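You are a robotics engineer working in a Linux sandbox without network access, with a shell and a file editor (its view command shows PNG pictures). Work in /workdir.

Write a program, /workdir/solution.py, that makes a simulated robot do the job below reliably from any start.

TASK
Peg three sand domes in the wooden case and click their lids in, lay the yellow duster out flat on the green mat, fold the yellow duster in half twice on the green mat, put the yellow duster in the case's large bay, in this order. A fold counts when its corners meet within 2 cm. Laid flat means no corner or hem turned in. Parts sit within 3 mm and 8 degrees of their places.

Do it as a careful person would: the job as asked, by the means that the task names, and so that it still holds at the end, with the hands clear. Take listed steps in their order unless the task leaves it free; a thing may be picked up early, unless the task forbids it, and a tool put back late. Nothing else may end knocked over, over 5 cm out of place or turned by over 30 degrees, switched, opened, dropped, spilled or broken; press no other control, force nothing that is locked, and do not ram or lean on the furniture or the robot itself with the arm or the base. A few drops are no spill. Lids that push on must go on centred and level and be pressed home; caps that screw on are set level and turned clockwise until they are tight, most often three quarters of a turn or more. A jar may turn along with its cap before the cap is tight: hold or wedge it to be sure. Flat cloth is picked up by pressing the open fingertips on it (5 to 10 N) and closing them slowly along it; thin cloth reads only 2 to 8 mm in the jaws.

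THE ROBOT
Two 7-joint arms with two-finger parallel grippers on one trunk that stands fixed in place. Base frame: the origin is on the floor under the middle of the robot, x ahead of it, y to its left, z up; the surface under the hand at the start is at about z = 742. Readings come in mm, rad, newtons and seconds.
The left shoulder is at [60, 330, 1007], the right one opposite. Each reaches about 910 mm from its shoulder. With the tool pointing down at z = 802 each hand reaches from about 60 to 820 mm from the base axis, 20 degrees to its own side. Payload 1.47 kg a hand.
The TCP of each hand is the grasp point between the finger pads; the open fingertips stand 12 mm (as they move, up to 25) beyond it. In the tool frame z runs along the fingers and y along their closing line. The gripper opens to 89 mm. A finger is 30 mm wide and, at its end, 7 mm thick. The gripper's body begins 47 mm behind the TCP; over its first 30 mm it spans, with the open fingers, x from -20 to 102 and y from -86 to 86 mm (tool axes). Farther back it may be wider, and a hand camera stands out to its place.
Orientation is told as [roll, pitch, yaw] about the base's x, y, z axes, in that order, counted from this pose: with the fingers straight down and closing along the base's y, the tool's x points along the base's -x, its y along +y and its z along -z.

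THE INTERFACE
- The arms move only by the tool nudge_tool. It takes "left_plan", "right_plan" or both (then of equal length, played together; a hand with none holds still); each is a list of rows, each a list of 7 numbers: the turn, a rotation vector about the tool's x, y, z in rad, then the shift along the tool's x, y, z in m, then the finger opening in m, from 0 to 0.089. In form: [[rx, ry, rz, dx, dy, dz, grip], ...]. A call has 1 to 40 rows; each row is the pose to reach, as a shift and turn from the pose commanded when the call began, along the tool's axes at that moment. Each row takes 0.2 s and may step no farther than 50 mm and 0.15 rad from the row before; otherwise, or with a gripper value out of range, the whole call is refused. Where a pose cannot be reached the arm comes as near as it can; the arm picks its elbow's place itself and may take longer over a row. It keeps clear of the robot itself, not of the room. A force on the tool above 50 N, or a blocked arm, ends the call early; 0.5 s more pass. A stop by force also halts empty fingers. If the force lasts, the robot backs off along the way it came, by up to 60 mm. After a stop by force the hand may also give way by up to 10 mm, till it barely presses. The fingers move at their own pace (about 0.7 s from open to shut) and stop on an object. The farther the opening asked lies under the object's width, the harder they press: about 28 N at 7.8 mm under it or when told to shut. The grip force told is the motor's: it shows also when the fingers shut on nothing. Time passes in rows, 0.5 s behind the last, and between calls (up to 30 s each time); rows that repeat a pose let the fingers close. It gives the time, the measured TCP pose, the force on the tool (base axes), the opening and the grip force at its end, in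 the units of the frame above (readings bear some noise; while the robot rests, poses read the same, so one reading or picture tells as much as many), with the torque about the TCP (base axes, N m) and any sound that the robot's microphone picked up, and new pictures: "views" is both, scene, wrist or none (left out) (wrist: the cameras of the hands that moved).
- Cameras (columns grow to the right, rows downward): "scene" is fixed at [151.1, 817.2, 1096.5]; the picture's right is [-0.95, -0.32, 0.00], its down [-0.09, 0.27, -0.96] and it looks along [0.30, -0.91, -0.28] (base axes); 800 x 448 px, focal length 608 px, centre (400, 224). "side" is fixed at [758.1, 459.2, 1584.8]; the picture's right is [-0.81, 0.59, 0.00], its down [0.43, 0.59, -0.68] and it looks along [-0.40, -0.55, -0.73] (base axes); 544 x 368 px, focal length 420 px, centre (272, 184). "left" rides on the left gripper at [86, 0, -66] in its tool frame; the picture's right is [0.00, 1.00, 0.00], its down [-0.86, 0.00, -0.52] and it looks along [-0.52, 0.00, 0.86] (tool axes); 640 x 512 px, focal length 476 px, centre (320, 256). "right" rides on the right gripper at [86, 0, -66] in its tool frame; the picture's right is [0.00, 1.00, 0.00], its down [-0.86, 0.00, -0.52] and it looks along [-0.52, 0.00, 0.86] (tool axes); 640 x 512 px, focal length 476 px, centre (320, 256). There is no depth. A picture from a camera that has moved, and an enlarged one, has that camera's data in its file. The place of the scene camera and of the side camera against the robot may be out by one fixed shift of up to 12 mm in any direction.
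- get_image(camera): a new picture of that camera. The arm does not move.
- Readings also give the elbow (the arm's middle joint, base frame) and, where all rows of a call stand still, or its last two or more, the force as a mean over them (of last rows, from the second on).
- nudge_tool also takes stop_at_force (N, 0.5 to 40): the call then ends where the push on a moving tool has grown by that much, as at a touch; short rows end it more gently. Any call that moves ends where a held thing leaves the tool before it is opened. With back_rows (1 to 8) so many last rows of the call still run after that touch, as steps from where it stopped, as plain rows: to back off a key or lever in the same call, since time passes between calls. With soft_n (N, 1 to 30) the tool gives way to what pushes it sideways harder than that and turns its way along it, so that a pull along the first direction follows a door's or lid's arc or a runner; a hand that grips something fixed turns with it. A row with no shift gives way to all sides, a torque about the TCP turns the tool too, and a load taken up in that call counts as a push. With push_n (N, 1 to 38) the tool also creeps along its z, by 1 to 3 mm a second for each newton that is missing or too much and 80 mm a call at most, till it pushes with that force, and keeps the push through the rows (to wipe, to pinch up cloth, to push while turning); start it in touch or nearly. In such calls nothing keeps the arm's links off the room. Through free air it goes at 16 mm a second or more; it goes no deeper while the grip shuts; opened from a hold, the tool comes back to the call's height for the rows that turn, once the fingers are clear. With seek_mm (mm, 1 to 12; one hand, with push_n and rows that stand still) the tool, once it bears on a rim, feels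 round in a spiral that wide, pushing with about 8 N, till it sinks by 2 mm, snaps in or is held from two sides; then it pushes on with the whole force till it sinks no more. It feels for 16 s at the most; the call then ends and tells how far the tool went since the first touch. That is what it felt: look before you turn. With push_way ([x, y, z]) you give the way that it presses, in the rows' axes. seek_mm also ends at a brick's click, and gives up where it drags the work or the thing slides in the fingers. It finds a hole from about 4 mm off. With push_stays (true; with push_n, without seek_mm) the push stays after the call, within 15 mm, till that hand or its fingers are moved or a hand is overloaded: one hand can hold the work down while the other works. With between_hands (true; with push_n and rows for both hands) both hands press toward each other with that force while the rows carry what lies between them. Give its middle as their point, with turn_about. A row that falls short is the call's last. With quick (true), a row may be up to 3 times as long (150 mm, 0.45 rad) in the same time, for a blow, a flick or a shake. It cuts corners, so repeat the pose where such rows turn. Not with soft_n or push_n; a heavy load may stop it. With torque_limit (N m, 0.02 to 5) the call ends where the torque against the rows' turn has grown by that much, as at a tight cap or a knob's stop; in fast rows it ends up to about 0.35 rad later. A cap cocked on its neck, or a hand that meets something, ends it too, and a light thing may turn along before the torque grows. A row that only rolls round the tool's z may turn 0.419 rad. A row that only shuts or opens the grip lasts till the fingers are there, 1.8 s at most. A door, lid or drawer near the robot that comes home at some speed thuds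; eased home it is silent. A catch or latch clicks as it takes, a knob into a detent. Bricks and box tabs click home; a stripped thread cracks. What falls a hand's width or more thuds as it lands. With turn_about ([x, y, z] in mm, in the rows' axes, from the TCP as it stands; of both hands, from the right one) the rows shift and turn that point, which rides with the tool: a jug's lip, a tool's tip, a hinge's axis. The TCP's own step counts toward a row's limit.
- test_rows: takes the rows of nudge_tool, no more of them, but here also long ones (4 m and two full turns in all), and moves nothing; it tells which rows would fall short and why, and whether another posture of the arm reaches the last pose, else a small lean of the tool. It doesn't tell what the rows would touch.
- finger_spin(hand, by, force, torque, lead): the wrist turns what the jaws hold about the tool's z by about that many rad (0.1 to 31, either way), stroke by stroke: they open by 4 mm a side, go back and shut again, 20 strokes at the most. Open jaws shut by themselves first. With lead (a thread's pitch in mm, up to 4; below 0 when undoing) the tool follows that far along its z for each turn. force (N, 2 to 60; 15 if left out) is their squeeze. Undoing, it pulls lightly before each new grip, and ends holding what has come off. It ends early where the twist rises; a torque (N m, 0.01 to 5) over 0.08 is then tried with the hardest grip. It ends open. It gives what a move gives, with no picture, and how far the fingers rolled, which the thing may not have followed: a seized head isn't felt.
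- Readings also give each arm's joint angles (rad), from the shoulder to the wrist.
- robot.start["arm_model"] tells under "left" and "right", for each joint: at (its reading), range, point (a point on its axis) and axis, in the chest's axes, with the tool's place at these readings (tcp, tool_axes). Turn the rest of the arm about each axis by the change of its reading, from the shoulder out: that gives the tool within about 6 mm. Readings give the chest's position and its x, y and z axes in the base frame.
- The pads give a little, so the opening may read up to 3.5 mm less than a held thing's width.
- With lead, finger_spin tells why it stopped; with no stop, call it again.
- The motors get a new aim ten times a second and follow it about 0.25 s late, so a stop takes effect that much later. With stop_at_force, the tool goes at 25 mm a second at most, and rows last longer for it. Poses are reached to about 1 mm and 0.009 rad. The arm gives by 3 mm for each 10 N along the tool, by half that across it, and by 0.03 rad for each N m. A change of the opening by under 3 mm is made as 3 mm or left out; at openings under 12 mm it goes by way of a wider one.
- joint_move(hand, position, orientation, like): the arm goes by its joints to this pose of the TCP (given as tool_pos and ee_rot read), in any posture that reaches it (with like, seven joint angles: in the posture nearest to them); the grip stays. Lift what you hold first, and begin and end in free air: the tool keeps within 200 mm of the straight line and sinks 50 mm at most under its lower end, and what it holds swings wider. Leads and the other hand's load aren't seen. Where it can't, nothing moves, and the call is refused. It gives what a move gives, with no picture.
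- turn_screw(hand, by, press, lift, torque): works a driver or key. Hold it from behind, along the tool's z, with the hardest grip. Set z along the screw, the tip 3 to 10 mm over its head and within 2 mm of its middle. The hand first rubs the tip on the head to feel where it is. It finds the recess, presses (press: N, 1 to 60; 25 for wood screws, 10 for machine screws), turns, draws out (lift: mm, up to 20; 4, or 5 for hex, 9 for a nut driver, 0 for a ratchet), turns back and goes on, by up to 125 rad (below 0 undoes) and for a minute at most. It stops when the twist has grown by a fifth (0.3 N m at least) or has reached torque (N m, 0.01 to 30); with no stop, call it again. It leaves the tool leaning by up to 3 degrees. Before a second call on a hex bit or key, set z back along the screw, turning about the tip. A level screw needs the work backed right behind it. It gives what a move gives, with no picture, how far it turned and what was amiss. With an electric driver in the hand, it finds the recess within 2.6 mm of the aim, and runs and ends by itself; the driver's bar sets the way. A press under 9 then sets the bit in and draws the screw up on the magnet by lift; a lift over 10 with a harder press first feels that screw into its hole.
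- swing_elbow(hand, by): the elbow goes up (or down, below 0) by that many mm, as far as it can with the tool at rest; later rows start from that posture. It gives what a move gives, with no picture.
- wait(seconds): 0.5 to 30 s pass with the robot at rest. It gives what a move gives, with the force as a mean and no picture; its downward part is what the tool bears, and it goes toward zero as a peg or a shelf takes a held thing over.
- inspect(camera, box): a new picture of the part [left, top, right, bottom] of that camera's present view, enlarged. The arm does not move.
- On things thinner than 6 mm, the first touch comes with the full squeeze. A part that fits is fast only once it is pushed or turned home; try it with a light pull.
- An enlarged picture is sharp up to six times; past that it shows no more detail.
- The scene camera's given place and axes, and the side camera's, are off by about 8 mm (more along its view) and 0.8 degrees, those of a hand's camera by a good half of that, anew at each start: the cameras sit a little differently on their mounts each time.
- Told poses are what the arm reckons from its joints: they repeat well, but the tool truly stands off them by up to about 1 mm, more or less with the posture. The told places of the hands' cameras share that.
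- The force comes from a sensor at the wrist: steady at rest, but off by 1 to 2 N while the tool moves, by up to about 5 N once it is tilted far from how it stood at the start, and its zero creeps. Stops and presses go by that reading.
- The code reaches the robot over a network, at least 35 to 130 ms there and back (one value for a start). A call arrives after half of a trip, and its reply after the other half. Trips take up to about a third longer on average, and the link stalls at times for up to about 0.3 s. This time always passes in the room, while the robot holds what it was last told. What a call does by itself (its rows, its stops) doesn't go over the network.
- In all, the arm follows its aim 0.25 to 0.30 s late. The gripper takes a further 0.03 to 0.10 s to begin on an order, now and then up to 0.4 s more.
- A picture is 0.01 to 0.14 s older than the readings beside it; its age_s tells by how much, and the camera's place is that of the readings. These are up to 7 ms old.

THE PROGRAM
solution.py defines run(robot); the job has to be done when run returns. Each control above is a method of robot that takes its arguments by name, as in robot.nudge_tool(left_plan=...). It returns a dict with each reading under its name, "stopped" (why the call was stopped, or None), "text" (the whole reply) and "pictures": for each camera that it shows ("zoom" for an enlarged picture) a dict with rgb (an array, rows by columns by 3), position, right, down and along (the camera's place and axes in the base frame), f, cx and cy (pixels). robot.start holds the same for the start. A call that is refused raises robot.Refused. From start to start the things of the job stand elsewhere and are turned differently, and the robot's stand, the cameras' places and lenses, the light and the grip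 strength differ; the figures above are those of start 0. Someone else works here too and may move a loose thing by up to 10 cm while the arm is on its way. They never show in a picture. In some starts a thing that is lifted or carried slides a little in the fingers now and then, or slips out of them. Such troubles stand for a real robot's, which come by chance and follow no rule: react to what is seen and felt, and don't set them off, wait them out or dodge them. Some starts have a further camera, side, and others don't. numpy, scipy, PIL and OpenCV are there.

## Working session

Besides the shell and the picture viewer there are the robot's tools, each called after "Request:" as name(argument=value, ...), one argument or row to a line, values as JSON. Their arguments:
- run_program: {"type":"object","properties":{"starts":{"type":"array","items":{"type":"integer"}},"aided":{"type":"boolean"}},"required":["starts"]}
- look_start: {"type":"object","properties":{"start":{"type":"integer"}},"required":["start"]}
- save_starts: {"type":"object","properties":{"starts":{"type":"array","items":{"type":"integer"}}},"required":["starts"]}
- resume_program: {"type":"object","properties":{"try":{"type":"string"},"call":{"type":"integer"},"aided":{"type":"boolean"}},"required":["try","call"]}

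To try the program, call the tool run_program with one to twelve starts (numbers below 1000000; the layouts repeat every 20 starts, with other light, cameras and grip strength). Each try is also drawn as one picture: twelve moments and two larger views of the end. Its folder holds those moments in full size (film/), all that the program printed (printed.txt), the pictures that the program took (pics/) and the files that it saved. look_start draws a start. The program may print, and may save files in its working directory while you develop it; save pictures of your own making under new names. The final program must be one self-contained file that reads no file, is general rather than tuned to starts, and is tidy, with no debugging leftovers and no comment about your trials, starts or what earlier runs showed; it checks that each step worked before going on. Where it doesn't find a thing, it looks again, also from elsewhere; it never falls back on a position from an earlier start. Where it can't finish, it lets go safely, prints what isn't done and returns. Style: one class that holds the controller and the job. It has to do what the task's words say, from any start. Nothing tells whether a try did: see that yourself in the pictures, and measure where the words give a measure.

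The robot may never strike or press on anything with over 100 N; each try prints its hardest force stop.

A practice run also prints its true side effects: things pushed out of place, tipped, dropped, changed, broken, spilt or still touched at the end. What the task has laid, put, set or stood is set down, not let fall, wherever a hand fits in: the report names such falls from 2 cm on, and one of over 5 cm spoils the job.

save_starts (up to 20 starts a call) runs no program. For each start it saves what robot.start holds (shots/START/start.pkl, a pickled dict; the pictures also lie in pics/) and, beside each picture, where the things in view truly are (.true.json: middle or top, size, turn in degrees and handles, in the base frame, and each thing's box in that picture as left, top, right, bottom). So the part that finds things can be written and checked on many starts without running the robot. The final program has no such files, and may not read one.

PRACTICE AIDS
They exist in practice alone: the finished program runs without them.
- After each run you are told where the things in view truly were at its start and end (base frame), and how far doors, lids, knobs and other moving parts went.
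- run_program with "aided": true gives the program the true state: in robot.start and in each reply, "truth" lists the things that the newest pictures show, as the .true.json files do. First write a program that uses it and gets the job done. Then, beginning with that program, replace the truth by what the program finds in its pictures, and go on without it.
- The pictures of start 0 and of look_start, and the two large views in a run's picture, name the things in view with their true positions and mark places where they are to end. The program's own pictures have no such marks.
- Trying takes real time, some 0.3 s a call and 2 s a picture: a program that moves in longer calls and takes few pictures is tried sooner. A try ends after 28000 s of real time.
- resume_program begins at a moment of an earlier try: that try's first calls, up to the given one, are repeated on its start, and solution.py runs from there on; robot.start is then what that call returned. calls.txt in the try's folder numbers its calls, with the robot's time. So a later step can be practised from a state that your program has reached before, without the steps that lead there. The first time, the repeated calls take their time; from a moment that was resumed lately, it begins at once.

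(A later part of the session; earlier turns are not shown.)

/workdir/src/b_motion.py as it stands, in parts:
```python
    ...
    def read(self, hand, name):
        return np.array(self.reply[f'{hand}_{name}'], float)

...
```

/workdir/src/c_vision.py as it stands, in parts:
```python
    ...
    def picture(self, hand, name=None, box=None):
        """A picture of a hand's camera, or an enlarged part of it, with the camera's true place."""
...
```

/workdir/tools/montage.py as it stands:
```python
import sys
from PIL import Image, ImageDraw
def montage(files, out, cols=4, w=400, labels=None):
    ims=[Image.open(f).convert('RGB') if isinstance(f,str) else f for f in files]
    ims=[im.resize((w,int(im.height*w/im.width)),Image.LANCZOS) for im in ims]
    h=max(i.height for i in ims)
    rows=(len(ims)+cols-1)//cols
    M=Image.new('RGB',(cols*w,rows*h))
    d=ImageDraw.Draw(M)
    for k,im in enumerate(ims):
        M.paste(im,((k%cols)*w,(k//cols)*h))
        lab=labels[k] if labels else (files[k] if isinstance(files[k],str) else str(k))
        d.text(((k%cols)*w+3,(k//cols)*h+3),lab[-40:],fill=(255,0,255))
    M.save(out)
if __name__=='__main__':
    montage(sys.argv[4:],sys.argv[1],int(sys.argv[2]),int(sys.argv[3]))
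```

```bash
cd /workdir && cat src/a_head.py src/a_solid.py src/b_job.py src/b_motion.py
```

```text
"""Pegs three domes in the case, clicks their lids in, then flattens, folds and stows the duster.

Lengths are in mm and angles in rad, in the base frame. A hand's attitude is (yaw, lean x, lean y):
the fingers point from straight down towards (lean x, lean y) by that vector's length.
"""
import itertools
import json, time  #dbg
from types import SimpleNamespace

import cv2
import numpy as np
from PIL import Image  #dbg
from scipy.optimize import least_squares
from scipy.spatial.transform import Rotation

HANDS = ('left', 'right')
TABLE = 742.0
DOWN = np.diag([-1.0, 1.0, -1.0])
UP = np.array([0.0, 0.0, 1.0])
CAMERA, CAMERA_TILT = np.array([86.0, 0.0, -66.0]), 0.544
FINGERTIP = np.array([0.0, 0.0, 25.0])
UPPER_ARM, FOREARM = 297.7, 351.2
# Balls that enclose a hand (tool axes), and the radii of those along its arm from the wrist back.
HAND_BALLS = np.array([[0, 0, 5, 22], [0, 0, -60, 48], [80, 0, -70, 34], [0, 0, -125, 48], [0, 0, -190, 50],
                       [0, 0, -247, 62]], float)
RADII = np.r_[HAND_BALLS[:, 3], 75, 60, 65, 90, 65]
HAND_EDGES = np.array([[102, 28, -47], [102, -28, -47], [104, 0, -80], [-20, 62, -47], [-20, -62, -47],
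                       [20, 62, -47], [20, -62, -47], [-45, 0, -95]], float)
# Points on a finger: across it, outward from its pad, and back from its tip.
FINGER = np.array([(x, y, z) for x in np.linspace(-14.5, 14.5, 7) for y, z in (
    (0, 0), (3.5, 0), (7, 0), (7, 4), (7, 8), (7, 12), (12, 17), (12, 21), (20, 26), (20, 34), (20, 45),
    (0, 6), (0, 12), (0, 18), (0, 24))])
LEANS = np.array([v for v in itertools.product(np.arange(-20, 21) * 0.05, repeat=2) if np.hypot(*v) < 1.03])

GRID = 50.0
CASE_HALF, BOARD_HALF = np.array([152.0, 115.0]), np.array([100.0, 55.0])
CASE_FLOOR, CASE_TOP, BOARD_TOP, PEG_TOP = TABLE + 6, TABLE + 24, TABLE + 8, TABLE + 13.3
BAY_OFFSET, BAY_HALF, PEG_OFFSET, PEG_BAY_HALF = 37.0, 109.0, -112.2, 33.8
PEG_ROW = (-68.5, 0.0, 68.5)
DUSTER = np.array([312.0, 330.0])
SIDE = DUSTER.mean()
INSET = 24.0


class Trouble(Exception):
    """A step did not go as planned."""


def unit(v):
    v = np.asarray(v, float)
    return v / np.maximum(np.linalg.norm(v, axis=-1, keepdims=True), 1e-9)


def norm(v):
    return np.linalg.norm(v, axis=-1)


def wrap(angle, period=2 * np.pi):
    return (angle + period / 2) % period - period / 2


def heading(angle):
    return np.array([np.cos(angle), np.sin(angle)])


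def bearing(v):
    return np.arctan2(v[..., 1], v[..., 0])


def perp(v):
    return np.array([-v[1], v[0]])


def cross(a, b):
    return a[..., 0] * b[..., 1] - a[..., 1] * b[..., 0]


def at(xy, z):
    return np.array([xy[0], xy[1], z], float)


def local(xy, pose):
    """Places in the axes of a pose (x, y, angle) on the table."""
    ahead = heading(pose[2])
    return (np.asarray(xy)[..., :2] - pose[:2]) @ np.stack([ahead, perp(ahead)], 1)


def placed(xy, pose):
    ahead = heading(pose[2])
    return pose[:2] + np.asarray(xy) @ np.stack([ahead, perp(ahead)])


def outside(*beyond):
    """The distance from a block, given how far a point lies beyond each pair of its faces; negative within."""
    beyond = np.stack(np.broadcast_arrays(*beyond), -1)
    return norm(np.maximum(beyond, 0)) + np.minimum(beyond.max(-1), 0)


def tip_length(opening):
    """How far the fingertips stand beyond the TCP."""
    return FINGERTIP[2] - 13 * (opening / 89) ** 2.5


def finger_points(opening):
    return np.concatenate([FINGER * [1, side, -1] + [0, side * opening / 2, tip_length(opening)] for side in (1, -1)])


def axes_of(attitude):
    """The tool's axes (columns) for one attitude or an array of them."""
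    o = np.asarray(attitude, float)
    zero = np.zeros_like(o[..., 0])
    lean = Rotation.from_rotvec(np.stack([o[..., 2], -o[..., 1], zero], -1))
    return (lean * Rotation.from_rotvec(np.stack([zero, zero, o[..., 0]], -1))).as_matrix() @ DOWN


def attitude_of(axes, yaw_near):
    lean = unit(axes[:2, 2]) * np.arccos(np.clip(-axes[2, 2], -1, 1))
    upright = Rotation.from_rotvec([-lean[1], lean[0], 0]).as_matrix() @ axes
    return np.array([yaw_near + wrap(bearing(-upright[:2, 0]) - yaw_near), *lean])


def angle_between(axes_a, axes_b):
    return Rotation.from_matrix(axes_a.T @ axes_b).magnitude()


def project(pic, points):
    d = np.asarray(points, float) - pic['position']
    depth = np.maximum(d @ pic['along'], 1e-3)
    return np.stack([pic['cx'] + pic['f'] * (d @ pic['right']) / depth,
                     pic['cy'] + pic['f'] * (d @ pic['down']) / depth], -1)


def rays(pic, pixels):
    uv = np.asarray(pixels, float)
    return pic['along'] + ((uv[..., :1] - pic['cx']) * pic['right'] + (uv[..., 1:] - pic['cy']) * pic['down']) / pic['f']


def on_plane(pic, pixels, z):
    d = rays(pic, pixels)
    return pic['position'] + d * (z - pic['position'][2]) / d[..., 2:]


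def sphere_points(count):
    k = np.arange(count) + 0.5
    z = 1 - 2 * k / count
    return np.c_[np.sqrt(1 - z * z)[:, None] * heading(2.39996 * k).T, z]


def turned(kind, parts, rings, step, **handling):
    """A turned thing: convex parts as (radius, height) from its middle, its creases, and the spacing of the points
    that stand for its edges. For handling: its width in the jaws, their opening round it, how far below its middle
    the fingertips may go (best first), how far the hand may lean to put it in, and the height of its middle once
    it is in its place."""
    return SimpleNamespace(kind=kind, parts=[np.array(p, float) for p in parts], rings=rings, step=step, outlines={},
                           radius=max(r for p in parts for r, _ in p), foot=-parts[0][0][1], **handling)


LID = turned('lid', [[(5.6, -6.75), (5.6, -0.25)], [(7.3, -0.25), (7.3, 0.3)], [(6.1, 0.3), (6.1, 1.6), (5.7, 2.4), (4.2, 3.1)]],
             [(5.6, -6.75), (7.3, -0.25), (7.3, 0.3), (6.1, 0.3)], 0.8,
             width=14.4, opening=22, depths=(3.7,), slant=0.23, seat=CASE_FLOOR + 36.3)
DOME = turned('dome', [[(22.6, -18), (22.4, -17), (20.5, -13.5)],
                       [(20.5, -13.5), (20.5, -3), (20.3, 1), (19.6, 5), (18.3, 9), (15.8, 13), (12.2, 16), (9, 18)]],
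              [(8.3, 18), (6.35, 18)], 1.8, width=40.8, opening=52, depths=(9, 7, 5), slant=0.55, seat=CASE_FLOOR + 18)
PEG = turned('peg', [[(12.2, -7), (12.2, -0.6), (11.6, 0)]], [(11.6, 0)], 1.5)
AXES = sphere_points(360)
LID_HANDLE = 6.4


class Job:
    """The controller of both arms and the job that it does."""

    def __init__(self, robot):
        self.robot = robot
        self.reply = robot.start
        model = self.reply['arm_model']
        self.shoulder = {h: np.add(self.reply['chest position'], model[h]['point'][0]) for h in HANDS}
        self.sense = {h: np.sign(model[h]['axis'][0][2]) for h in HANDS}
        self.links = {h: SimpleNamespace(**{k: np.array(v, float) for k, v in model[h].items()}) for h in HANDS}
        self.place, self.attitude, self.grip = {}, {}, {}
        for h in HANDS:
            self.sync(h, rewind=True)
            self.grip[h] = 0.0 if self.read(h, 'finger_force') > 3 else min(89.0, float(self.read(h, 'width')))
        self.wall = self.shoulder['right'][1] - 160
        self.mounts, self.lenses = {h: np.zeros(6) for h in HANDS}, {}
        self.mat, self.near_x, self.left_y, self.case, self.board = None, None, None, None, None
        self.free, self.loose, self.mistaken, self.held = None, {}, [], None
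        self.pegged, self.lidded = [None] * 3, [None] * 3
        self.snaps, self.board_pushes = 0, 0
        self.random = np.random.default_rng(0)
        self.truth, self.shots, self.t0, self.mode = robot.start.get('truth'), 0, time.time(), {}  #dbg

    # ------------------------------------------------------------------ the arms' geometry

    def read(self, hand, name):
        return np.array(self.reply[f'{hand}_{name}'], float)

    def easy_yaw(self, hand, place):
        """The yaw that leaves the last joint in the middle of its range."""
        return bearing(np.asarray(place)[:2] - self.shoulder[hand][:2]) - np.pi

    def arm(self, hand, places, attitudes):
        """Where the arm lies for an array of tool poses, with its elbow up."""
        shoulder, axes = self.shoulder[hand], axes_of(attitudes)
        z = axes[..., 2]
        hand_balls = places[:, None] + HAND_BALLS[:, :3] @ axes.transpose(0, 2, 1)
        flange = hand_balls[:, -1]
        offset = unit((flange - shoulder) * [1, 1, 0])
        for _ in range(3):
            offset = unit(offset - z * (offset * z).sum(1, keepdims=True))
            wrist = flange - 76 * offset
            span, out = norm(wrist - shoulder), unit((wrist - shoulder) * [1, 1, 0])
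            rise = np.arcsin((wrist - shoulder)[:, 2] / span) + np.arccos(
                np.clip((UPPER_ARM ** 2 + span ** 2 - FOREARM ** 2) / (2 * UPPER_ARM * span), -1, 1))
            elbow = shoulder + UPPER_ARM * (out * np.cos(rise)[:, None] + UP * np.sin(rise)[:, None])
            dip = np.arctan2((wrist - elbow)[:, 2], ((wrist - elbow) * out).sum(1)) - 0.222
            forearm = out * np.cos(dip)[:, None] + UP * np.sin(dip)[:, None]
            bend = np.arctan2((z * out).sum(1) * np.sin(dip) - z[:, 2] * np.cos(dip), (z * forearm).sum(1))
            offset = np.where(bend[:, None] > 0.15, forearm, out)
        offset = unit(flange - wrist)
        guess = bearing(places - shoulder) - np.pi - attitudes[:, 0]
        roll = guess + wrap(np.arctan2(-(offset * axes[..., 1]).sum(1), (offset * axes[..., 0]).sum(1)) - guess)
        links = [wrist, (2 * wrist + elbow) / 3, (wrist + 2 * elbow) / 3, elbow, (elbow + shoulder) / 2]
        return SimpleNamespace(axes=axes, balls=np.concatenate([hand_balls, np.stack(links, 1)], 1), wrist=wrist,
                               elbow=elbow, out=out, span=span, bend=bend, roll=roll)

    def wall_shortfall(self, hand, arm):
        """By how much the arm comes too near the wall beside the table."""
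        ahead = ((arm.elbow - self.shoulder[hand]) * arm.out).sum(1)
        swung = self.shoulder[hand][1] + 0.6 * np.minimum(ahead - 52, 0) + 52 * arm.out[:, 1]
        nearest = np.min([(arm.balls[:, :6, 1] - RADII[:6]).min(1) - 25, arm.wrist[:, 1] - 152,
                          np.minimum(arm.elbow[:, 1], swung) - 152], 0)
        return np.maximum(self.wall - nearest, 0)

    def misfit(self, hand, places, attitudes, nearest=190):
        """Zero for tool poses that the arm reaches clear of the room, with its wrist no nearer than that to its
        shoulder; else about the mm that it lacks."""
        arm = self.arm(hand, places, attitudes)
        edges = places[:, None] + HAND_EDGES @ arm.axes.transpose(0, 2, 1)
        lacks = [arm.span - 625, nearest - arm.span, 100 * (0.25 - arm.bend), 100 * (abs(arm.roll) - 2.8),
                 (self.ground(edges, 15) + 8 - edges[..., 2]).max(1),
                 (self.ground(arm.balls[:, 3:7], 40) + 8 + RADII[3:7] - arm.balls[:, 3:7, 2]).max(1)]
        return np.maximum(lacks, 0).sum(0) + self.wall_shortfall(hand, arm)

    def ground(self, xy, margin):
        """The height of what stands at these places: the mat, the case's rim or its domes."""
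        if self.case is None:
            return np.full(xy.shape[:-1], TABLE)
        xy = local(xy, self.case)
        inside = (abs(xy) < CASE_HALF + margin).all(-1)
        domes = (abs(xy - [PEG_OFFSET, 0]) < np.array([21, 91]) + margin).all(-1)
        return np.where(domes, 792.0, np.where(inside, CASE_TOP, TABLE))

    def best_pose(self, hand, tip, yaw, lean=(0, 0), leans=LEANS, flat=True):
        """The pose that fits and leans most nearly as asked, with the fingertips (flat: their lowest edge) at tip."""
        for options in (np.array([lean], float), leans):
            attitudes = np.c_[np.full(len(options), yaw), options]
            axes = axes_of(attitudes)
            places = tip - axes @ FINGERTIP + flat * UP * (15 * abs(axes[:, 2, :1]) + 5 * abs(axes[:, 2, 1:2]))
            lack = self.misfit(hand, places, attitudes)
            cost = norm(options - lean) + 0.1 * lack
            k = np.argmin(cost)
            if lack[k] == 0:
                break
        return SimpleNamespace(place=places[k], attitude=attitudes[k], lack=lack[k], cost=cost[k])

    def arms_gap(self, left, right):
        a, b = (self.arm(h, p.place[None], p.attitude[None]).balls[0] for h, p in zip(HANDS, (left, right)))
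        return (norm(a[:, None] - b) - RADII[:, None] - RADII).min()

    def chain(self, hand, joints):
        """The TCP, the tool's axes, the elbow and the Jacobian for an array of joint angles."""
        links = self.links[hand]
        turn, shift = np.tile(np.eye(3), (len(joints), 1, 1)), self.shoulder[hand] - links.point[0]
        points, axes = [], []
        for point, axis, change in zip(links.point, unit(links.axis), (joints - links.at).T):
            points.append(turn @ point + shift)
            axes.append(turn @ axis)
            turn = turn @ Rotation.from_rotvec(np.outer(change, axis)).as_matrix()
            shift = points[-1] - turn @ point
        tcp = turn @ links.tcp + shift
        jacobian = np.concatenate([np.cross(axes, tcp - points) / 1000, axes], 2).transpose(1, 2, 0)
        return tcp, turn @ links.tool_axes.T, points[3], jacobian

    def reach(self, hand, joints, place, axes):
        """The joint angles and the elbow with which an arm reaches a pose nearby; like the arm, it changes them least."""
        for _ in range(2):
            tcp, tool, elbow, jacobian = self.chain(hand, joints)
            error = np.c_[(place - tcp) / 1000, Rotation.from_matrix(axes @ tool.transpose(0, 2, 1)).as_rotvec()]
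            inverse = jacobian.transpose(0, 2, 1) @ np.linalg.inv(jacobian @ jacobian.transpose(0, 2, 1) + 1e-5 * np.eye(6))
            joints = joints + (inverse @ error[..., None])[..., 0]
        return joints, elbow

    def elbow_room(self, hand, joints, way):
        """How far each of these postures keeps the elbow off the wall and high up, and the joints off their limits,
        while the hand follows the way."""
        room, (low, high) = np.full(len(joints), np.inf), self.links[hand].range.T
        for (a, u), (b, v) in zip([(self.place[hand], self.attitude[hand])] + way, way):
            for s in np.linspace(0, 1, 2 + int(norm(b - a) / 30 + norm(v - u) / 0.15))[1:]:
                joints, elbow = self.reach(hand, joints, a + s * (b - a), axes_of(u + s * (v - u)))
                room = np.min([room, elbow[:, 1] - self.wall - 140, elbow[:, 2] - TABLE - 220, abs(elbow[:, 1]) - 60,
                               15 + 100 * np.minimum(joints - low, high - joints).min(1)], 0)
        return room

    # ------------------------------------------------------------------ motion

    def mind_elbow(self, hand, way):
        """Swivels an arm about its resting hand where the posture that it has leaves too little room on that way."""
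        place, axes = self.place[hand], axes_of(self.attitude[hand])
        postures = [self.read(hand, 'joint angles')[None]]
        if self.elbow_room(hand, postures[0], way)[0] > 18:
            return
        for sign in (1, -1):
            onward = sign * np.eye(7)[0]
            for _ in range(12):
                free = np.linalg.svd(self.chain(hand, postures[-1])[3][0])[2][-1]
                onward = free * np.sign(free @ onward)
                postures.append(self.reach(hand, postures[-1] + 0.2 * onward, place, axes)[0])
            postures.reverse()
        postures = np.concatenate(postures)
        room = self.elbow_room(hand, postures, way)
        room = np.minimum(room[1:-1], (room[:-2] + room[2:]) / 2)
        steps = int(np.argmax(np.minimum(room, 35) - 0.7 * abs(np.arange(-11, 12)))) - 11
        self.log('elbow', hand, steps, np.round(room[[11, 11 + steps]]))  #dbg
        for k in np.linspace(0, steps, 1 + (abs(steps) + 2) // 3)[1:]:
            self.move_joints(hand, place, axes, postures[12 + round(k)])
        if steps: self.log('   joints off', np.round(self.read(hand, 'joint angles') - postures[12 + steps], 2).tolist())  #dbg

    def sync(self, hand, rewind=False):
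        """Takes the measured pose for the commanded one; with rewind, the yaw's whole turns come from the joints."""
        self.place[hand] = self.read(hand, 'tool_pos')
        if rewind:
            yaw = self.easy_yaw(hand, self.place[hand]) - self.sense[hand] * self.read(hand, 'joint angles')[6]
        else:
            yaw = self.attitude[hand][0]
        self.attitude[hand] = attitude_of(self.tool_axes(hand), yaw)

    def tool_axes(self, hand):
        return Rotation.from_euler('xyz', self.read(hand, 'ee_rot')).as_matrix() @ DOWN

    def fingertip(self, hand):
        return self.place[hand] + axes_of(self.attitude[hand]) @ FINGERTIP

    def play(self, ways, step=45.0, hold=0, **options):
        """Takes the hands through their waypoints (place, attitude, opening; None keeps a value) together."""
        turn = 0.13
        if options.get('quick'):
            step, turn = 90.0, 0.33
        now = {h: (self.place[h], self.attitude[h], self.grip[h]) for h in ways}
        poses = {h: [] for h in ways}
        for points in zip(*ways.values()):
            goal = {h: [old if new is None else np.array(new, float) for old, new in zip(now[h], point)]
                    for h, point in zip(ways, points)}
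            rows = max(1, *(int(np.ceil(max(norm(goal[h][0] - now[h][0]) / step,
                                            1.08 * norm(goal[h][1] - now[h][1]) / turn))) for h in ways))
            for h, s in itertools.product(ways, np.arange(1, rows + 1) / rows):
                poses[h].append((now[h][0] + s * (goal[h][0] - now[h][0]), now[h][1] + s * (goal[h][1] - now[h][1]),
                                 float(goal[h][2])))
            now = goal
        for h in ways:
            poses[h] += poses[h][-1:] * hold
        for first in range(0, max(map(len, poses.values())), 40):
            self.nudge({h: poses[h][first:first + 40] for h in ways}, options)
            if self.reply['stopped']:
                if 'stop_at_force' in options:
                    return
                raise Trouble(self.reply['stopped'])

    def nudge(self, poses, options):
        plans = {}
        for h, rows in poses.items():
            back = axes_of(self.attitude[h]).T
            plans[h + '_plan'] = [[*map(float, Rotation.from_matrix(back @ axes_of(o)).as_rotvec()),
                                   *map(float, back @ (p - self.place[h]) / 1000), g / 1000] for p, o, g in rows]
        self.reply = self.robot.nudge_tool(**plans, **options)
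        self.watch()  #dbg
        self.snaps += any(line.startswith('heard') and 'snap' in line for line in self.reply['text'].split('\n'))
        worst = 0
        for h, rows in poses.items():
            self.place[h], self.attitude[h], self.grip[h] = rows[-1]
            off = norm(self.place[h] - self.read(h, 'tool_pos'))
            turned = angle_between(axes_of(self.attitude[h]), self.tool_axes(h))
            felt = self.reply['stopped'] or 'push_n' in options
            if felt or off > 1.5 or turned > 0.02:
                if not felt and (off > 6 or turned > 0.03): self.log('short', h, round(off, 1), round(turned, 3), self.notes())  #dbg
                self.sync(h)
            else:
                self.place[h] = 0.65 * self.place[h] + 0.35 * self.read(h, 'tool_pos')
            worst = max(worst, 0 if felt else off + 100 * turned)
        if worst > 30:
            raise Trouble('a hand fell short of its aim')

    def shift(self, hands, by, grip=None, **options):
        self.play({h: [(self.place[h] + by, None, grip)] for h in hands}, **options)

    def free_pose(self, hand, place, attitude):
        """The pose, or one near it that fits: leant about the fingertips, and moved off the wall if need be."""
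        pose = self.best_pose(hand, place + axes_of(attitude) @ FINGERTIP, attitude[0], attitude[1:], flat=False)
        aside = self.wall_shortfall(hand, self.arm(hand, pose.place[None], pose.attitude[None]))[0]
        return pose.place + [aside, aside, 0], pose.attitude

    def travel(self, goals, height=0.0):
        """Brings hands to (place, attitude, opening) through free air, no lower than height on the way."""
        ways = {}
        for h, (place, attitude, grip) in goals.items():
            start, end = (at(p, max(p[2], height)) for p in (self.place[h], place))
            ways[h] = [(*self.free_pose(h, start + s * (end - start), self.attitude[h] + s * (attitude - self.attitude[h])),
                        grip if s else None) for s in np.linspace(0, 1, 5)] + [(place, attitude, grip)]
        if all(place[2] >= height for place, _, _ in goals.values()):
            ways = {h: way[:-2] + way[-1:] for h, way in ways.items()}
        if all(self.place[h][2] >= height for h in goals):
            ways = {h: way[1:] for h, way in ways.items()}
        for h, way in ways.items():
            self.mind_elbow(h, [pose[:2] for pose in way])
        self.play(ways, quick=True, hold=1)

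    def move_joints(self, hand, place, axes, like):
        self.reply = self.robot.joint_move(hand=hand, position=place.tolist(), like=[float(q) for q in like],
                                           orientation=Rotation.from_matrix(axes @ DOWN).as_euler('xyz').tolist())
        self.watch()  #dbg
        self.sync(hand, rewind=True)
        if self.reply['stopped']:
            raise Trouble(self.reply['stopped'])

    def posture(self, hand, place, attitude):
        """Goes to a pose by the joints, ending with the elbow up and the shoulder half turned."""
        arm = self.arm(hand, place[None], attitude[None])
        way, sense = bearing(arm.out[0]), self.sense[hand]
        first = 0.5 * way + 0.1 if hand == 'right' else way
        self.move_joints(hand, place, axes_of(attitude), [sense * first, 0, sense * (way - first), 2, 0, 1.2, sense * arm.roll[0]])

    def tidy_arm(self, hand):
        """Brings an elbow that has strayed sideways or down back up."""
        place, attitude = self.place[hand], self.attitude[hand]
        strayed = norm(self.read(hand, 'elbow') - self.arm(hand, place[None], attitude[None]).elbow[0])
        if strayed > 90 or abs(self.read(hand, 'joint angles')[0]) > 1.4:
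            self.posture(hand, place, attitude)

    def open_wide(self, hand):
        if self.read(hand, 'width') < 87:
            self.shift([hand], 0, grip=89, hold=2)

    def view_pose(self, hand, aim, distance, yaw, tilt=0.0):
        """The pose that fits and has the camera look at aim from that far, as nearly as it can from straight above
        (or tilted by so much, with the tool more upright)."""
        lean = (tilt - CAMERA_TILT) * heading(yaw)
        attitudes = np.c_[np.full(len(LEANS) + 1, yaw), np.r_[[lean], LEANS]]
        axes = axes_of(attitudes)
        places = aim - axes @ (CAMERA + distance * np.array([-np.sin(CAMERA_TILT), 0, np.cos(CAMERA_TILT)]))
        k = np.argmin(norm(attitudes[:, 1:] - lean) + 0.1 * self.misfit(hand, places, attitudes))
        return places[k], attitudes[k]
```

```bash
cd /workdir && cat src/c_vision.py src/z_debug.py src/x_scoop.py src/x_run.py src/x_full.py tools/build.sh
```

```text
    # ------------------------------------------------------------------ pictures

    def picture(self, hand, name=None, box=None):
        """A picture of a hand's camera, or an enlarged part of it, with the camera's true place."""
        if box is None:
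            reply = self.robot.get_image(camera=hand)
            self.truth = reply.get('truth', self.truth)  #dbg
            told = reply['pictures'][hand]
        else:
            told = self.robot.inspect(camera=hand, box=box)['pictures']['zoom']
        pic = {k: np.array(told[k], float) for k in ('position', 'right', 'down', 'along', 'f')}
        pic.update(rgb=np.asarray(told['rgb']), cx=told['cx'] - 0.5, cy=told['cy'] - 0.5, hand=hand)
        if box is None:
            self.lenses[hand] = pic['f'], pic['cx'], pic['cy'], *pic['rgb'].shape[1::-1]
        pic = self.mounted(pic, self.mounts[hand])
        if name: self.keep(pic, name + '_' + hand)  #dbg
        return pic

    def zoom(self, hand, aim, half, name=None):
        """An enlarged picture of all that lies within half of aim."""
        f, cx, cy, width, height = self.lenses[hand]
        x, y, z = (aim - self.read(hand, 'tool_pos')) @ self.tool_axes(hand) - CAMERA
        down, along = -x * np.cos(CAMERA_TILT) - z * np.sin(CAMERA_TILT), z * np.cos(CAMERA_TILT) - x * np.sin(CAMERA_TILT)
        size = np.minimum(np.array([1.25, 1]) * half * f / along, [width / 2, height / 2])
        middle = np.clip([cx + f * y / along, cy + f * down / along], size, [width, height] - size)
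        return self.picture(hand, name, [int(v) for v in (*(middle - size), *(middle + size))])

    @staticmethod
    def mounted(pic, error):
        """The picture with its camera shifted (mm) and turned (mrad) along the camera's own axes."""
        axes = np.stack([pic['right'], pic['down'], pic['along']], 1)
        right, down, along = (axes @ Rotation.from_rotvec(error[3:] / 1000).as_matrix()).T
        return dict(pic, position=pic['position'] + axes @ error[:3], right=right, down=down, along=along)

    @staticmethod
    def tints(pic, blur=1.0):
        """How much redder and bluer than the mat each pixel is, and its log brightness against the mat's."""
        log = np.log(cv2.GaussianBlur(pic['rgb'].astype(np.float32), (0, 0), blur) + 3)
        red, blue = log[..., 0] - log[..., 1], log[..., 2] - log[..., 1]
        lit = log[..., 1] > np.log(35)
        mat = lit & (red < np.percentile(red[lit], 4) + 0.12)
        return red - np.median(red[mat]), blue - np.median(blue[mat]), log[..., 1] - np.median(log[..., 1][mat])

    def duster_mask(self, pic):
        red, blue, _ = self.tints(pic)
        yellow = ((blue < -0.33) & (red > 0.25) & (red < 0.62 - 0.08 * blue)).astype(np.uint8)
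        count, labels = cv2.connectedComponents(cv2.morphologyEx(yellow, cv2.MORPH_OPEN, np.ones((6, 6), np.uint8)))
        deep = np.bincount(labels[(blue < -0.65) & (labels > 0)], minlength=count)
        if deep.max() < 300:
            return None
        mask = (labels == deep.argmax()).astype(np.uint8)
        rim = yellow | ((blue < -0.08) & (red > 0.42) & (red < 0.6))
        for _ in range(7):
            mask = cv2.dilate(mask, np.ones((3, 3), np.uint8)) & rim
        return cv2.morphologyEx(mask, cv2.MORPH_CLOSE, np.ones((3, 3), np.uint8))

    def duster_shape(self, pic, z=TABLE + 2):
        """The duster's outline seen from above, in steps of 2 mm anticlockwise, with its tips."""
        mask = self.duster_mask(pic)
        if mask is None:
            return None
        pixels = max(cv2.findContours(mask, cv2.RETR_EXTERNAL, cv2.CHAIN_APPROX_NONE)[0], key=cv2.contourArea)[:, 0]
        points = on_plane(pic, pixels, z)[:, :2]
        points = sum(np.roll(points, k, 0) for k in (-1, 0, 1)) / 3
        area = cv2.contourArea(points.astype(np.float32), True)
        ring = np.r_[points, points[:1]][::1 if area > 0 else -1]
        run = np.r_[0, np.cumsum(norm(np.diff(ring, axis=0)))]
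        line = np.stack([np.interp(np.arange(0, run[-1] - 1, 2.0), run, ring[:, k]) for k in (0, 1)], 1)
        cut = ~self.in_view(pic, pixels)
        return SimpleNamespace(line=line, area=abs(area), centre=line.mean(0), tips=self.tips(line),
                               cut=points[cut].mean(0) if cut.sum() > 3 else None)

    @staticmethod
    def in_view(pic, pixels):
        """Which pixels of a hand camera lie clear of the picture's border and of the open fingers."""
        height, width = pic['rgb'].shape[:2]
        u, v = pixels[..., 0], pixels[..., 1]
        x, y = abs(u - pic['cx']) / pic['f'], (v - pic['cy']) / pic['f']
        return (u > 1) & (v > 1) & (u < width - 2) & (v < height - 2) & ~((y > 0.225) & (x > np.maximum(0.46 - 0.35 * (y - 0.225), 0.39)))

    @staticmethod
    def tips(line):
        """The outline's sharp bends, each with its two straight edges and how well it passes for a real corner."""
        count = len(line)
        before, after = np.roll(line, 14, 0) - line, np.roll(line, -14, 0) - line
        angles = np.arctan2(cross(after, before), (before * after).sum(1)) % (2 * np.pi)
        least = np.min([np.roll(angles, k) for k in range(-8, 9)], 0)
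        found = []
        for i in np.flatnonzero((angles < 2.4) & (angles <= least)):
            edges = []
            for way in (1, -1):
                points = line[(i + way * np.arange(3, min(170, count // 2))) % count]
                n = 8
                while n < len(points) and abs(cross(points[:n] - points[0], unit(points[n] - points[0]))).max() < 2.5 + 0.02 * n:
                    n += 1
                near = points[:max(8, min(n - 4, 35))]
                along = np.linalg.svd(near - near.mean(0))[2][0]
                edges.append(SimpleNamespace(through=near.mean(0), length=2.0 * n + 4, points=points,
                                             along=along * np.sign(along @ (near[-1] - near[0]))))
            a, b = edges
            angle = np.arctan2(cross(a.along, b.along), a.along @ b.along) % (2 * np.pi)
            corner = line[i]
            if abs(angle - np.pi / 2) < 0.7:
                corner = a.through + a.along * cross(b.through - a.through, b.along) / cross(a.along, b.along)
            blunt = norm(line - corner).min()
            real = (np.exp(-((angle - np.pi / 2) / 0.22) ** 2 - (max(blunt - 3, 0) / 4) ** 2)
                    * min(1, min(a.length, b.length) / 60))
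            found.append(SimpleNamespace(index=i, point=line[i], corner=corner, angle=angles[i], edges=edges, real=real,
                                         blunt=blunt, inward=unit(unit(before[i]) + unit(after[i]))))
        return found

    def square_of(self, shape):
        """The four-sided figure that the outline follows: its corners, and how far the outline leaves it."""
        corners = cv2.boxPoints(cv2.minAreaRect(shape.line.astype(np.float32))).astype(float)
        corners = corners[::1 if cross(corners[1] - corners[0], corners[2] - corners[1]) > 0 else -1]
        for _ in range(2):
            along = unit(np.roll(corners, -1, 0) - corners)
            inside = cross(along, shape.line[:, None] - corners)
            sides = []
            for k in range(4):
                points = shape.line[abs(inside).argmin(1) == k]
                if len(points) < 20:
                    return None
                x = cv2.fitLine(points.astype(np.float32), cv2.DIST_HUBER, 0, 0.01, 0.01)[:, 0].astype(float)
                sides.append((x[2:], x[:2]))
            if any(abs(cross(sides[k - 1][1], sides[k][1])) < 0.5 for k in range(4)):
                return None
            corners = np.array([p + u * cross(q - p, v) / cross(u, v) for (p, u), (q, v) in zip(sides, np.roll(sides, 1, 0))])
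        inside = cross(unit(np.roll(corners, -1, 0) - corners), shape.line[:, None] - corners)
        return SimpleNamespace(line=shape.line, corners=corners, centre=corners.mean(0), sides=norm(np.roll(corners, -1, 0) - corners),
                               wavy=abs(inside).min(1).max(), blunt=norm(shape.line[:, None] - corners).min(0),
                               skew=abs(norm(corners[0] - corners[2]) - norm(corners[1] - corners[3])))

    def log(self, *a, **k):
        print('%6.1f' % self.reply["t"], *a, flush=True, **k)
    def notes(self):
        return [l[:100] for l in self.reply['text'].split('\n') if not l.startswith(('hardest', 'left_', 'right_', 'chest', 't:', 'truth', 'stops so', 'hardest', 'left joints', 'right joints', 'stopped in'))]
    def say(self, tag, hands):
        self.log(tag, ' | '.join('%s %s o%s F%s w%s ff%s' % (h[0], self.read(h, 'tool_pos').tolist(), np.round(self.attitude[h], 2).tolist(), self.read(h, 'wrist_force').tolist(), self.read(h, 'width'), self.read(h, 'finger_force')) for h in hands), *self.notes())
    def watch(self):
        r = self.reply
        with open('track.txt', 'a') as f:
            f.write(json.dumps({k: (np.asarray(v).tolist() if k != 'text' else [l for l in v.split('\n') if not l.startswith(('left_', 'right_', 'chest', 't:', 'truth'))]) for k, v in r.items() if k not in ('pictures', 'truth')}) + '\n')
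        if r['stopped'] and 'as much as was asked' not in r['stopped']: self.log('STOPPED', r['stopped'], self.notes())
    def keep(self, pic, name):
        self.shots += 1
        name = 'p%02d_%s' % (self.shots, name)
        Image.fromarray(np.asarray(pic['rgb'])).save(name + '.png')
        d = {k: np.asarray(v).tolist() for k, v in pic.items() if k not in ('rgb', 'soft')}; d['truth'] = self.truth; d['t'] = self.reply['t']
        if name.endswith('_right'): self.log('PIC', name)
        json.dump(d, open(name + '.json', 'w'))
    def thing(self, name):
        found = [t for t in self.truth or [] if t['name'] == name]
        return found[0] if found else None
    def cloth_truth(self):
        d = self.thing('yellow duster')
        if d:
            c = np.array(d['own_corners'])
            self.log('  TRUE corners', np.round(c).astype(int).tolist(), 'open', d['lies_open'], 'top', d['top_z'], 'dist', [int(norm(c[i] - c[j])) for i, j in ((0, 1), (1, 2), (2, 3), (3, 0), (0, 2), (1, 3))])


    def tell(self, tag, part):
        near = [t for t in self.truth or [] if t['name'].endswith(part.solid.kind)]
        t = min(near, key=lambda t: norm(t['centre'] - part.centre)) if near else None
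        self.log(tag, part.solid.kind, np.round(part.centre, 1), 'tilt %.1f az %.2f match %.2f score %.0f' % (np.degrees(part.tilt), bearing(part.axis), part.match, part.score), 'true %s %s' % (t['centre'], t['tilt']) if t and tag[:3] in ('top', 'bot') else '')

    def show(self, name):
        shape = self.find_duster(name); q = self.square_of(shape)
        self.log('SHAPE', name, 'area', round(shape.area), q and ('sides', np.round(q.sides).tolist(), 'wavy', round(q.wavy), 'blunt', np.round(q.blunt).tolist(), 'skew', round(q.skew)))
        return q

    def setup(self, name):
        s = self.STATES[name]
        self.mounts = dict(zip(HANDS, np.array(s['cal']).reshape(2, 6)))
        self.mat, self.near_x, self.case = np.array(s['mat']), s['near'], np.array(s['case'])
        self.wall, self.left_y = self.mat[1] - 30, self.case[1] - 170

    def peek(self, aim, half, name, camera='scene'):
        if not hasattr(self, 'fixed'):
            self.fixed = {k: np.array(v) for k, v in self.robot.get_image(camera=camera)['pictures'][camera].items() if k in ('position', 'right', 'down', 'along', 'f', 'cx', 'cy')}
        c = project(self.fixed, aim); size = np.array([1.5, 1]) * half * self.fixed['f'] / norm(aim - self.fixed['position'])
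        c = np.clip(c, size, np.array([800, 448]) - size)
        told = self.robot.inspect(camera=camera, box=[int(v) for v in (*(c - size), *(c + size))])['pictures']['zoom']
        self.shots += 1
        Image.fromarray(np.asarray(told['rgb'])).save('p%02d_%s.png' % (self.shots, name))

    def true_corners(self, tag, name=None):
        self.picture('right', name)
        if name: self.picture('left', name)
        c = np.array(self.thing('yellow duster')['own_corners'])
        self.log('  TRUE', tag, np.round(c - UP * TABLE).astype(int).tolist())
        return c

    def gaps(self, tag):
        d = self.thing('yellow duster')
        if d:
            c = np.array(d['own_corners']); dist = norm(c[:, None] - c)
            self.log('GAPS', tag, np.round(c - [*c[:, :2].mean(0), TABLE]).astype(int).tolist(), 'near', np.round(np.sort(dist, 1)[:, 1]).tolist(), 'max %.0f' % dist.max())

    def fold_test(self, square, stage=0):
        if stage < 1:
            self.fold(square, np.array([self.near_x + 35, self.left_y - 55]), np.array([0, -1.0]), 1)
            square = self.show('fold1'); self.gaps('fold1')
        if stage < 2:
            self.fold(square, np.array([max(self.near_x + 60, self.mat[0] + 100), self.left_y - 30]), np.array([1.0, 0]), 2)
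            square = self.show('fold2'); self.gaps('fold2')
            self.zoom('right', at(square.centre, TABLE), 110, 'zoom2')
        self.stow(square)
        self.travel({'left': (*self.view_pose('left', at(self.case[:2] + [37, 0], TABLE), 400, -1.5 * np.pi), 89), 'right': self.rest_pose('right')}, 860)
        self.picture('left', 'bay'); self.gaps('bay')

    def brief(self, s):
        return s and 'cost %.2f gap %.0f %s' % (s.cost, s.gap, [np.round(a, 2).tolist() for a in s.attitudes.values()])

    MODE = dict(film=True, tuck=5, scoop={1: (40, -10, 0.0), 2: (38, 5, 0.07), 4: (44, 5, 0.11)}, rise=3, behind=8, over=2)

    def test(self):
        self.setup('021_start33')
        self.mode = dict(self.MODE)
        self.fold_test(self.show('flat'))


def run(robot):
    import traceback, io, contextlib
    if 'arm_model' not in robot.start:
        print('no model', list(robot.start)); robot.start['arm_model'] = Job.MODEL
    job = Job(robot)
    with open('log.txt', 'w') as f, contextlib.redirect_stdout(f):
        try:
            job.test()
        except Exception:
            print(traceback.format_exc())
    print('real %.0f' % (time.time() - job.t0))

    def gaps(self, tag, way):
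        d = self.thing('yellow duster')
        if d:
            c = np.array(d['own_corners']); c = np.c_[c[:, :2] @ -way, c[:, :2] @ perp(-way), c[:, 2] - TABLE]
            c[:, :2] -= c[:, :2].mean(0)
            self.log('GAPS', tag, np.round(c).astype(int).tolist(), 'max %.0f' % norm(c[:, None] - c).max())

    def cloth_test(self):
        square = self.flatten()
        if square is None: return self.log('NOT FLAT')
        self.log('FLAT'); self.mode['force'] = 8
        lay = self.first_fold(square)
        strip = self.show('fold1'); self.gaps('fold1', lay.drag)
        self.mode['film'] = True; self.mode['force'] = self.mode['force2']
        lay = self.second_fold(strip)
        quarter = self.show('fold2'); self.gaps('fold2', lay.drag)
        self.zoom('right', at(quarter.centre, TABLE), 110, 'zoom2')
        self.mode['force'] = 8
        self.stow(quarter, lay.drag)
        self.travel({'left': (*self.view_pose('left', at(self.case[:2] + [37, 0], TABLE), 400, -1.5 * np.pi), 89), 'right': self.rest_pose('right')}, 860)
        self.picture('left', 'bay'); self.gaps('bay', np.array([-1, 0]))

    def test(self):
        D = [[467,-279],[547,-329],[512,-210],[509,-168],[535,-333],[568,-235],[587,-358],[572,-232],[593,-212],[525,-189],[649,-226],[601,-155],[449,-225],[544,-340],[510,-151],[564,-160],[577,-243],[635,-268],[659,-152],[475,-291]]
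        k = int(norm(np.array(D) - self.thing('yellow duster')['centre'][:2]).argmin())
        self.mode = dict(parts=12, film=False, rounds=12, b1=4, b2=3, inset=24, stow=40, out=4, cant=0.08, anchored=True, force=8, force2=8, tuck=5,
                         ridge=('across', 'along', 'diag')[k % 3], opening=40, least2=1.8, open2=40)
        self.mode.update([{}, dict(force2=14, stow=30), dict(open2=56, anchored=False), dict(force2=14, open2=56, stow=30, anchored=False)][k % 4])
        self.log('LAYOUT', k, self.mode)
        self.survey()
        self.look_over()
        self.cloth_test()
        self.travel({h: self.rest_pose(h) for h in HANDS}, 860)


def run(robot):
    import traceback, io, contextlib
    job = Job(robot)
    with open('log.txt', 'w') as f, contextlib.redirect_stdout(f):
        try:
            job.test()
        except Exception:
            print(traceback.format_exc())
    print('real %.0f' % (time.time() - job.t0), job.pegged, job.lidded)
#!/bin/bash
# build.sh experiment-file
cd /workdir/src; cat a_head.py a_solid.py b_job.py b_motion.py c_vision.py c_fit.py $(ls d_*.py 2>/dev/null) $(ls e_*.py) z_debug.py y_state.py $1 x_run.py > ../solution.py; python3 -c "import ast;ast.parse(open('/workdir/solution.py').read())"
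```

```bash
cd /workdir/runs/029_start33 && grep -v "PIC" log.txt | cut -c1-330; ls
```

```text
 125.8   TRUE corners [[688, -514, 743], [376, -509, 746], [376, -180, 748], [687, -178, 744]] open 1.0 top 751.0 dist [312, 329, 311, 336, 457, 454]
 125.8 SHAPE flat area 103700 ('sides', [314.0, 334.0, 312.0, 330.0], 'wavy', 3, 'blunt', [0.0, 3.0, 2.0, 4.0], 'skew', 7)
 125.8
    PLAN
    cost 0.19 gap 14 [[-1.58, -0.0, -0.2], [-1.58, 0.0, 0.15]]
    cost 0.06 gap 14 [[-1.57, 0.0, -0.2], [-1.57, -0.0, 0.15]]
    cost 0.12 gap 15 [[-1.57, 0.15, -0.3], [-1.57, -0.0, 0.1]]
    cost 0.19 gap 13 [[-1.57, 0.15, -0.4], [-1.57, -0.0, 0.1]]
    cost 0.07 gap 16 [[-1.57, 0.15, -0.2], [-1.57, -0.0, 0.1]]
    cost 0.06 gap 15 [[-1.57, 0.0, -0.2], [-1.57, -0.0, 0.15]]
 125.8   TRUE before [[688, -514, 1], [376, -509, 4], [376, -180, 6], [687, -178, 2]]
 132.7 press l [405.4, -191.7, 769.7] o[-1.58, 0.0, -0.2] F[-1.2, 1.4, 7.3] w40.2 ff1.4 | r [658.0, -195.4, 769.1] o[-1.57, 0.0, 0.15] F[-2.6, -0.9, 9.6] w39.9 ff1.3
 135.8 shut l [424.4, -191.7, 770.4] o[-1.58, 0.0, -0.2] F[-0.8, -0.4, 4.3] w2.4 ff23.6 | r [638.9, -194.8, 769.9] o[-1.58, 0.01, 0.15] F[0.0, -0.3, 4.2] w2.4 ff24.7
 136.8 lifted l [423.7, -190.2, 792.1] o[-1.58, 0.0, -0.2] F[-0.8, -0.3, 0.5] w2.4 ff23.6 | r [637.4, -195.6, 792.1] o[-1.58, 0.0, 0.15] F[-0.6, -0.1, 0.3] w2.4 ff23.7
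 136.8   TRUE pinched [[692, -507, 1], [376, -507, 1], [421, -181, 7], [646, -179, 11]]
Traceback (most recent call last):
  File "solution.py", line 1896, in run
    job.test()
    ~~~~~~~~^^
  File "solution.py", line 1886, in test
    self.fold_test(self.show('flat'))
    ~~~~~~~~~~~~~~^^^^^^^^^^^^^^^^^^^
  File "solution.py", line 1866, in fold_test
    self.fold(square, np.array([self.near_x + 35, self.left_y - 55]), np.array([0, -1.0]), 1)
    ~~~~~~~~~^^^^^^^^^^^^^^^^^^^^^^^^^^^^^^^^^^^^^^^^^^^^^^^^^^^^^^^^^^^^^^^^^^^^^^^^^^^^^^^^
  File "solution.py", line 1757, in fold
    self.take_hem(hem, legs)
    ~~~~~~~~~~~~~^^^^^^^^^^^
  File "solution.py", line 1731, in take_hem
    if self.mode['film']: self.true_corners('pinched'); [self.zoom(h, self.fingertip(h), 45, 'pinched') for h in HANDS]  #dbg
                                                         ~~~~~~~~~^^^^^^^^^^^^^^^^^^^^^^^^^^^^^^^^^^^^^
  File "solution.py", line 472, in zoom
    f, cx, cy, width, height = self.lenses[hand]
                               ~~~~~~~~~~~^^^^^^
KeyError: 'left'

calls.txt
film
film.png
log.txt
p01_flat_right.json
p01_flat_right.png
pics
printed.txt
solution.py
track.txt
```

```bash
cd /workdir && python3 - <<'E'
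import re
p='src/x_scoop.py'; s=open(p).read()
s=s.replace("        self.mode = dict(self.MODE)\n","        self.mode = dict(self.MODE)\n        self.picture('left')\n")
open(p,'w').write(s)
E
tools/build.sh x_scoop.py && echo ok
```

```text
ok
```

Request:
resume_program(
  try="021_start33",
  call=65,
  aided=true,
)

```text
start 33: the program ran to its end; ended at 177 s after 55 calls; force stops 0; side effects: duster is still touched; picture: runs/030_start33/film.png
truly, at the start (base frame, mm): collared sand dome middle [369.0, 291.0, 768.0], turned 6.0 degrees; collared sand dome middle [368.0, 217.0, 768.0], turned -101.0 degrees; collared sand dome middle [553.0, 291.0, 768.0], turned 117.0 degrees; cast lid middle [561.0, 212.0, 749.0], turned 26.0 degrees; cast lid middle [471.0, 174.0, 748.0], turned -125.0 degrees; cast lid middle [434.0, 319.0, 748.0], turned 56.0 degrees; yellow duster middle [544.0, -340.0, 763.0], its own corners [[526.0, -365.0, 743.0], [427.0, -418.0, 757.0], [511.0, -357.0, 796.0], [676.0, -335.0, 744.0]], 28% lying open; green mat top [691.0, 10.0, 742.0], turned -90.0 degrees; case's large bay top [527.0, 50.0, 748.0], turned -90.0 degrees; dome board middle [455.0, 250.0, 746.0], turned -90.0 degrees; wooden case middle [490.0, 50.0, 754.0], turned -90.0 degrees
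truly, at the end (base frame, mm): collared sand dome middle [369.0, 291.0, 768.0], turned 6.0 degrees; collared sand dome middle [368.0, 217.0, 768.0], turned -101.0 degrees; collared sand dome middle [553.0, 291.0, 768.0], turned 117.0 degrees; cast lid middle [561.0, 212.0, 749.0], turned 26.0 degrees; cast lid middle [471.0, 174.0, 748.0], turned -125.0 degrees; cast lid middle [434.0, 319.0, 748.0], turned 56.0 degrees; yellow duster middle [525.0, -329.0, 755.0], its own corners [[685.0, -305.0, 751.0], [378.0, -289.0, 743.0], [418.0, -222.0, 774.0], [635.0, -220.0, 776.0]], 55% lying open; green mat top [691.0, 10.0, 742.0], turned -90.0 degrees; case's large bay top [527.0, 50.0, 748.0], turned -90.0 degrees; wooden case middle [490.0, 50.0, 754.0], turned -90.0 degrees
real 198
```

```bash
cd /workdir/runs/030_start33 && grep -v "PIC\|cost" log.txt | cut -c1-300; ls *.png
```

```text
 125.9   TRUE corners [[688, -514, 743], [376, -509, 746], [376, -180, 748], [687, -178, 744]] open 1.0 top 751.0 dist [312, 329, 311, 336, 457, 454]
 125.9 SHAPE flat area 103607 ('sides', [314.0, 333.0, 312.0, 330.0], 'wavy', 3, 'blunt', [0.0, 3.0, 2.0, 4.0], 'skew', 7)
 125.9
    PLAN
 125.9   TRUE before [[688, -514, 1], [376, -509, 4], [376, -180, 6], [687, -178, 2]]
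 132.8 press l [406.0, -191.5, 769.6] o[-1.58, -0.0, -0.2] F[-1.1, 0.9, 7.1] w39.9 ff0.6 | r [658.1, -194.7, 769.2] o[-1.57, 0.0, 0.15] F[-1.7, -1.1, 8.0] w39.9 ff1.3
 135.8 shut l [424.1, -191.4, 770.4] o[-1.58, 0.0, -0.2] F[-1.1, -0.6, 4.2] w2.4 ff21.1 | r [638.7, -195.0, 770.1] o[-1.58, 0.01, 0.15] F[0.4, 0.2, 4.2] w2.4 ff24.4
 136.9 lifted l [424.1, -190.4, 792.6] o[-1.58, 0.0, -0.2] F[-0.3, -0.4, 0.8] w2.4 ff21.4 | r [637.8, -194.7, 792.1] o[-1.58, 0.0, 0.15] F[-0.6, -0.1, 0.5] w2.4 ff23.6
 136.9   TRUE pinched [[692, -508, 1], [376, -507, 3], [424, -181, 8], [647, -178, 11]]
 136.9 behind left 45.0
 136.9 behind right 48.0
 141.7   TRUE leg [[689, -115, 56], [379, -111, 44], [413, -86, 311], [637, -87, 317]]
 144.8   TRUE leg [[686, -303, 12], [374, -280, 4], [417, -243, 267], [637, -243, 271]]
 148.0   TRUE leg [[679, -290, 7], [374, -285, 1], [417, -293, 97], [636, -290, 100]]
 150.1 corners [ 365. -175.] 313 None None
 150.1   TRUE look [[679, -290, 7], [374, -284, 1], [418, -222, 32], [636, -221, 34]]
 150.1 RELAY
 154.3   TRUE leg [[667, -79, 59], [386, -101, 44], [413, -86, 312], [637, -88, 318]]
 157.1   TRUE leg [[677, -268, 13], [380, -279, 3], [416, -243, 267], [638, -243, 273]]
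 160.3   TRUE leg [[684, -302, 8], [376, -290, 1], [415, -293, 97], [636, -290, 100]]
 162.4 corners [ 365. -175.] 313 None None
 162.4   TRUE look [[684, -302, 8], [376, -289, 1], [419, -222, 32], [635, -222, 34]]
 162.4 RELAY
 166.8   TRUE leg [[672, -77, 60], [387, -97, 44], [412, -86, 312], [638, -87, 318]]
 169.8   TRUE leg [[669, -252, 13], [386, -266, 2], [416, -243, 267], [638, -242, 273]]
 173.7   TRUE leg [[685, -305, 9], [378, -290, 1], [415, -293, 97], [636, -292, 100]]
 176.6 corners [ 365. -175.] 313 None None
 176.6   TRUE look [[685, -305, 9], [378, -289, 1], [418, -222, 32], [635, -220, 34]]
 176.6 RELAY
Traceback (most recent call last):
  File "solution.py", line 1897, in run
    job.test()
    ~~~~~~~~^^
  File "solution.py", line 1887, in test
    self.fold_test(self.show('flat'))
    ~~~~~~~~~~~~~~^^^^^^^^^^^^^^^^^^^
  File "solution.py", line 1866, in fold_test
    self.fold(square, np.array([self.near_x + 35, self.left_y - 55]), np.array([0, -1.0]), 1)
    ~~~~~~~~~^^^^^^^^^^^^^^^^^^^^^^^^^^^^^^^^^^^^^^^^^^^^^^^^^^^^^^^^^^^^^^^^^^^^^^^^^^^^^^^^
  File "solution.py", line 1770, in fold
    raise Trouble('the lower corners do not lie out')
<run_path>.Trouble: the lower corners do not lie out

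film.png
p01_flat_right.png
p02_pinched_left.png
p03_pinched_right.png
p04_lifted_left.png
p05_lifted_right.png
p06_leg.png
p07_leg.png
p08_leg.png
p09_corner_left.png
p10_corner_right.png
p11_leg.png
p12_leg.png
p13_leg.png
p14_corner_left.png
p15_corner_right.png
p16_leg.png
p17_leg.png
p18_leg.png
p19_corner_left.png
p20_corner_right.png
```

```bash
cd /workdir/runs/030_start33 && python3 ../../tools/montage.py /workdir/tmp/m.png 3 560 p06_leg.png p07_leg.png p08_leg.png p02_pinched_left.png p09_corner_left.png p10_corner_right.png; cd ../; grep -v "PIC\|cost" 027*/log.txt | cut -c1-200 | head -60; grep -n "def route" -A8 /workdir/tmp/e_fold_028.py
```

```text
 163.7   TRUE hang [[664, -108, 13], [351, -120, 12], [343, -95, 298], [649, -86, 282]]
 167.7   TRUE shallow [[659, -173, 7], [347, -172, 1], [342, -319, 194], [649, -307, 180]]
 171.1   TRUE hang [[666, -76, 14], [353, -99, 7], [342, -94, 298], [648, -84, 283]]
 174.2   TRUE shallow fast [[661, -174, 7], [348, -172, 1], [342, -319, 193], [649, -308, 180]]
 177.5   TRUE hang [[667, -76, 14], [352, -85, 6], [342, -92, 297], [648, -84, 284]]
 181.4   TRUE flat 6 [[665, -206, 7], [350, -198, 1], [343, -319, 194], [649, -307, 181]]
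 184.7   TRUE hang [[666, -74, 14], [351, -80, 8], [343, -93, 298], [648, -83, 284]]
 188.6   TRUE flat 16 [[663, -193, 7], [350, -190, 1], [343, -318, 192], [649, -308, 181]]
 191.9   TRUE hang [[666, -75, 14], [351, -78, 8], [343, -94, 298], [649, -83, 285]]
 194.6   TRUE quick [[662, -193, 7], [348, -192, 1], [343, -329, 193], [649, -316, 183]]
 198.1   TRUE hang [[667, -76, 14], [352, -78, 6], [343, -93, 297], [649, -83, 286]]
 200.7   TRUE steep [[663, -106, 7], [350, -109, 1], [343, -229, 194], [649, -217, 182]]
```

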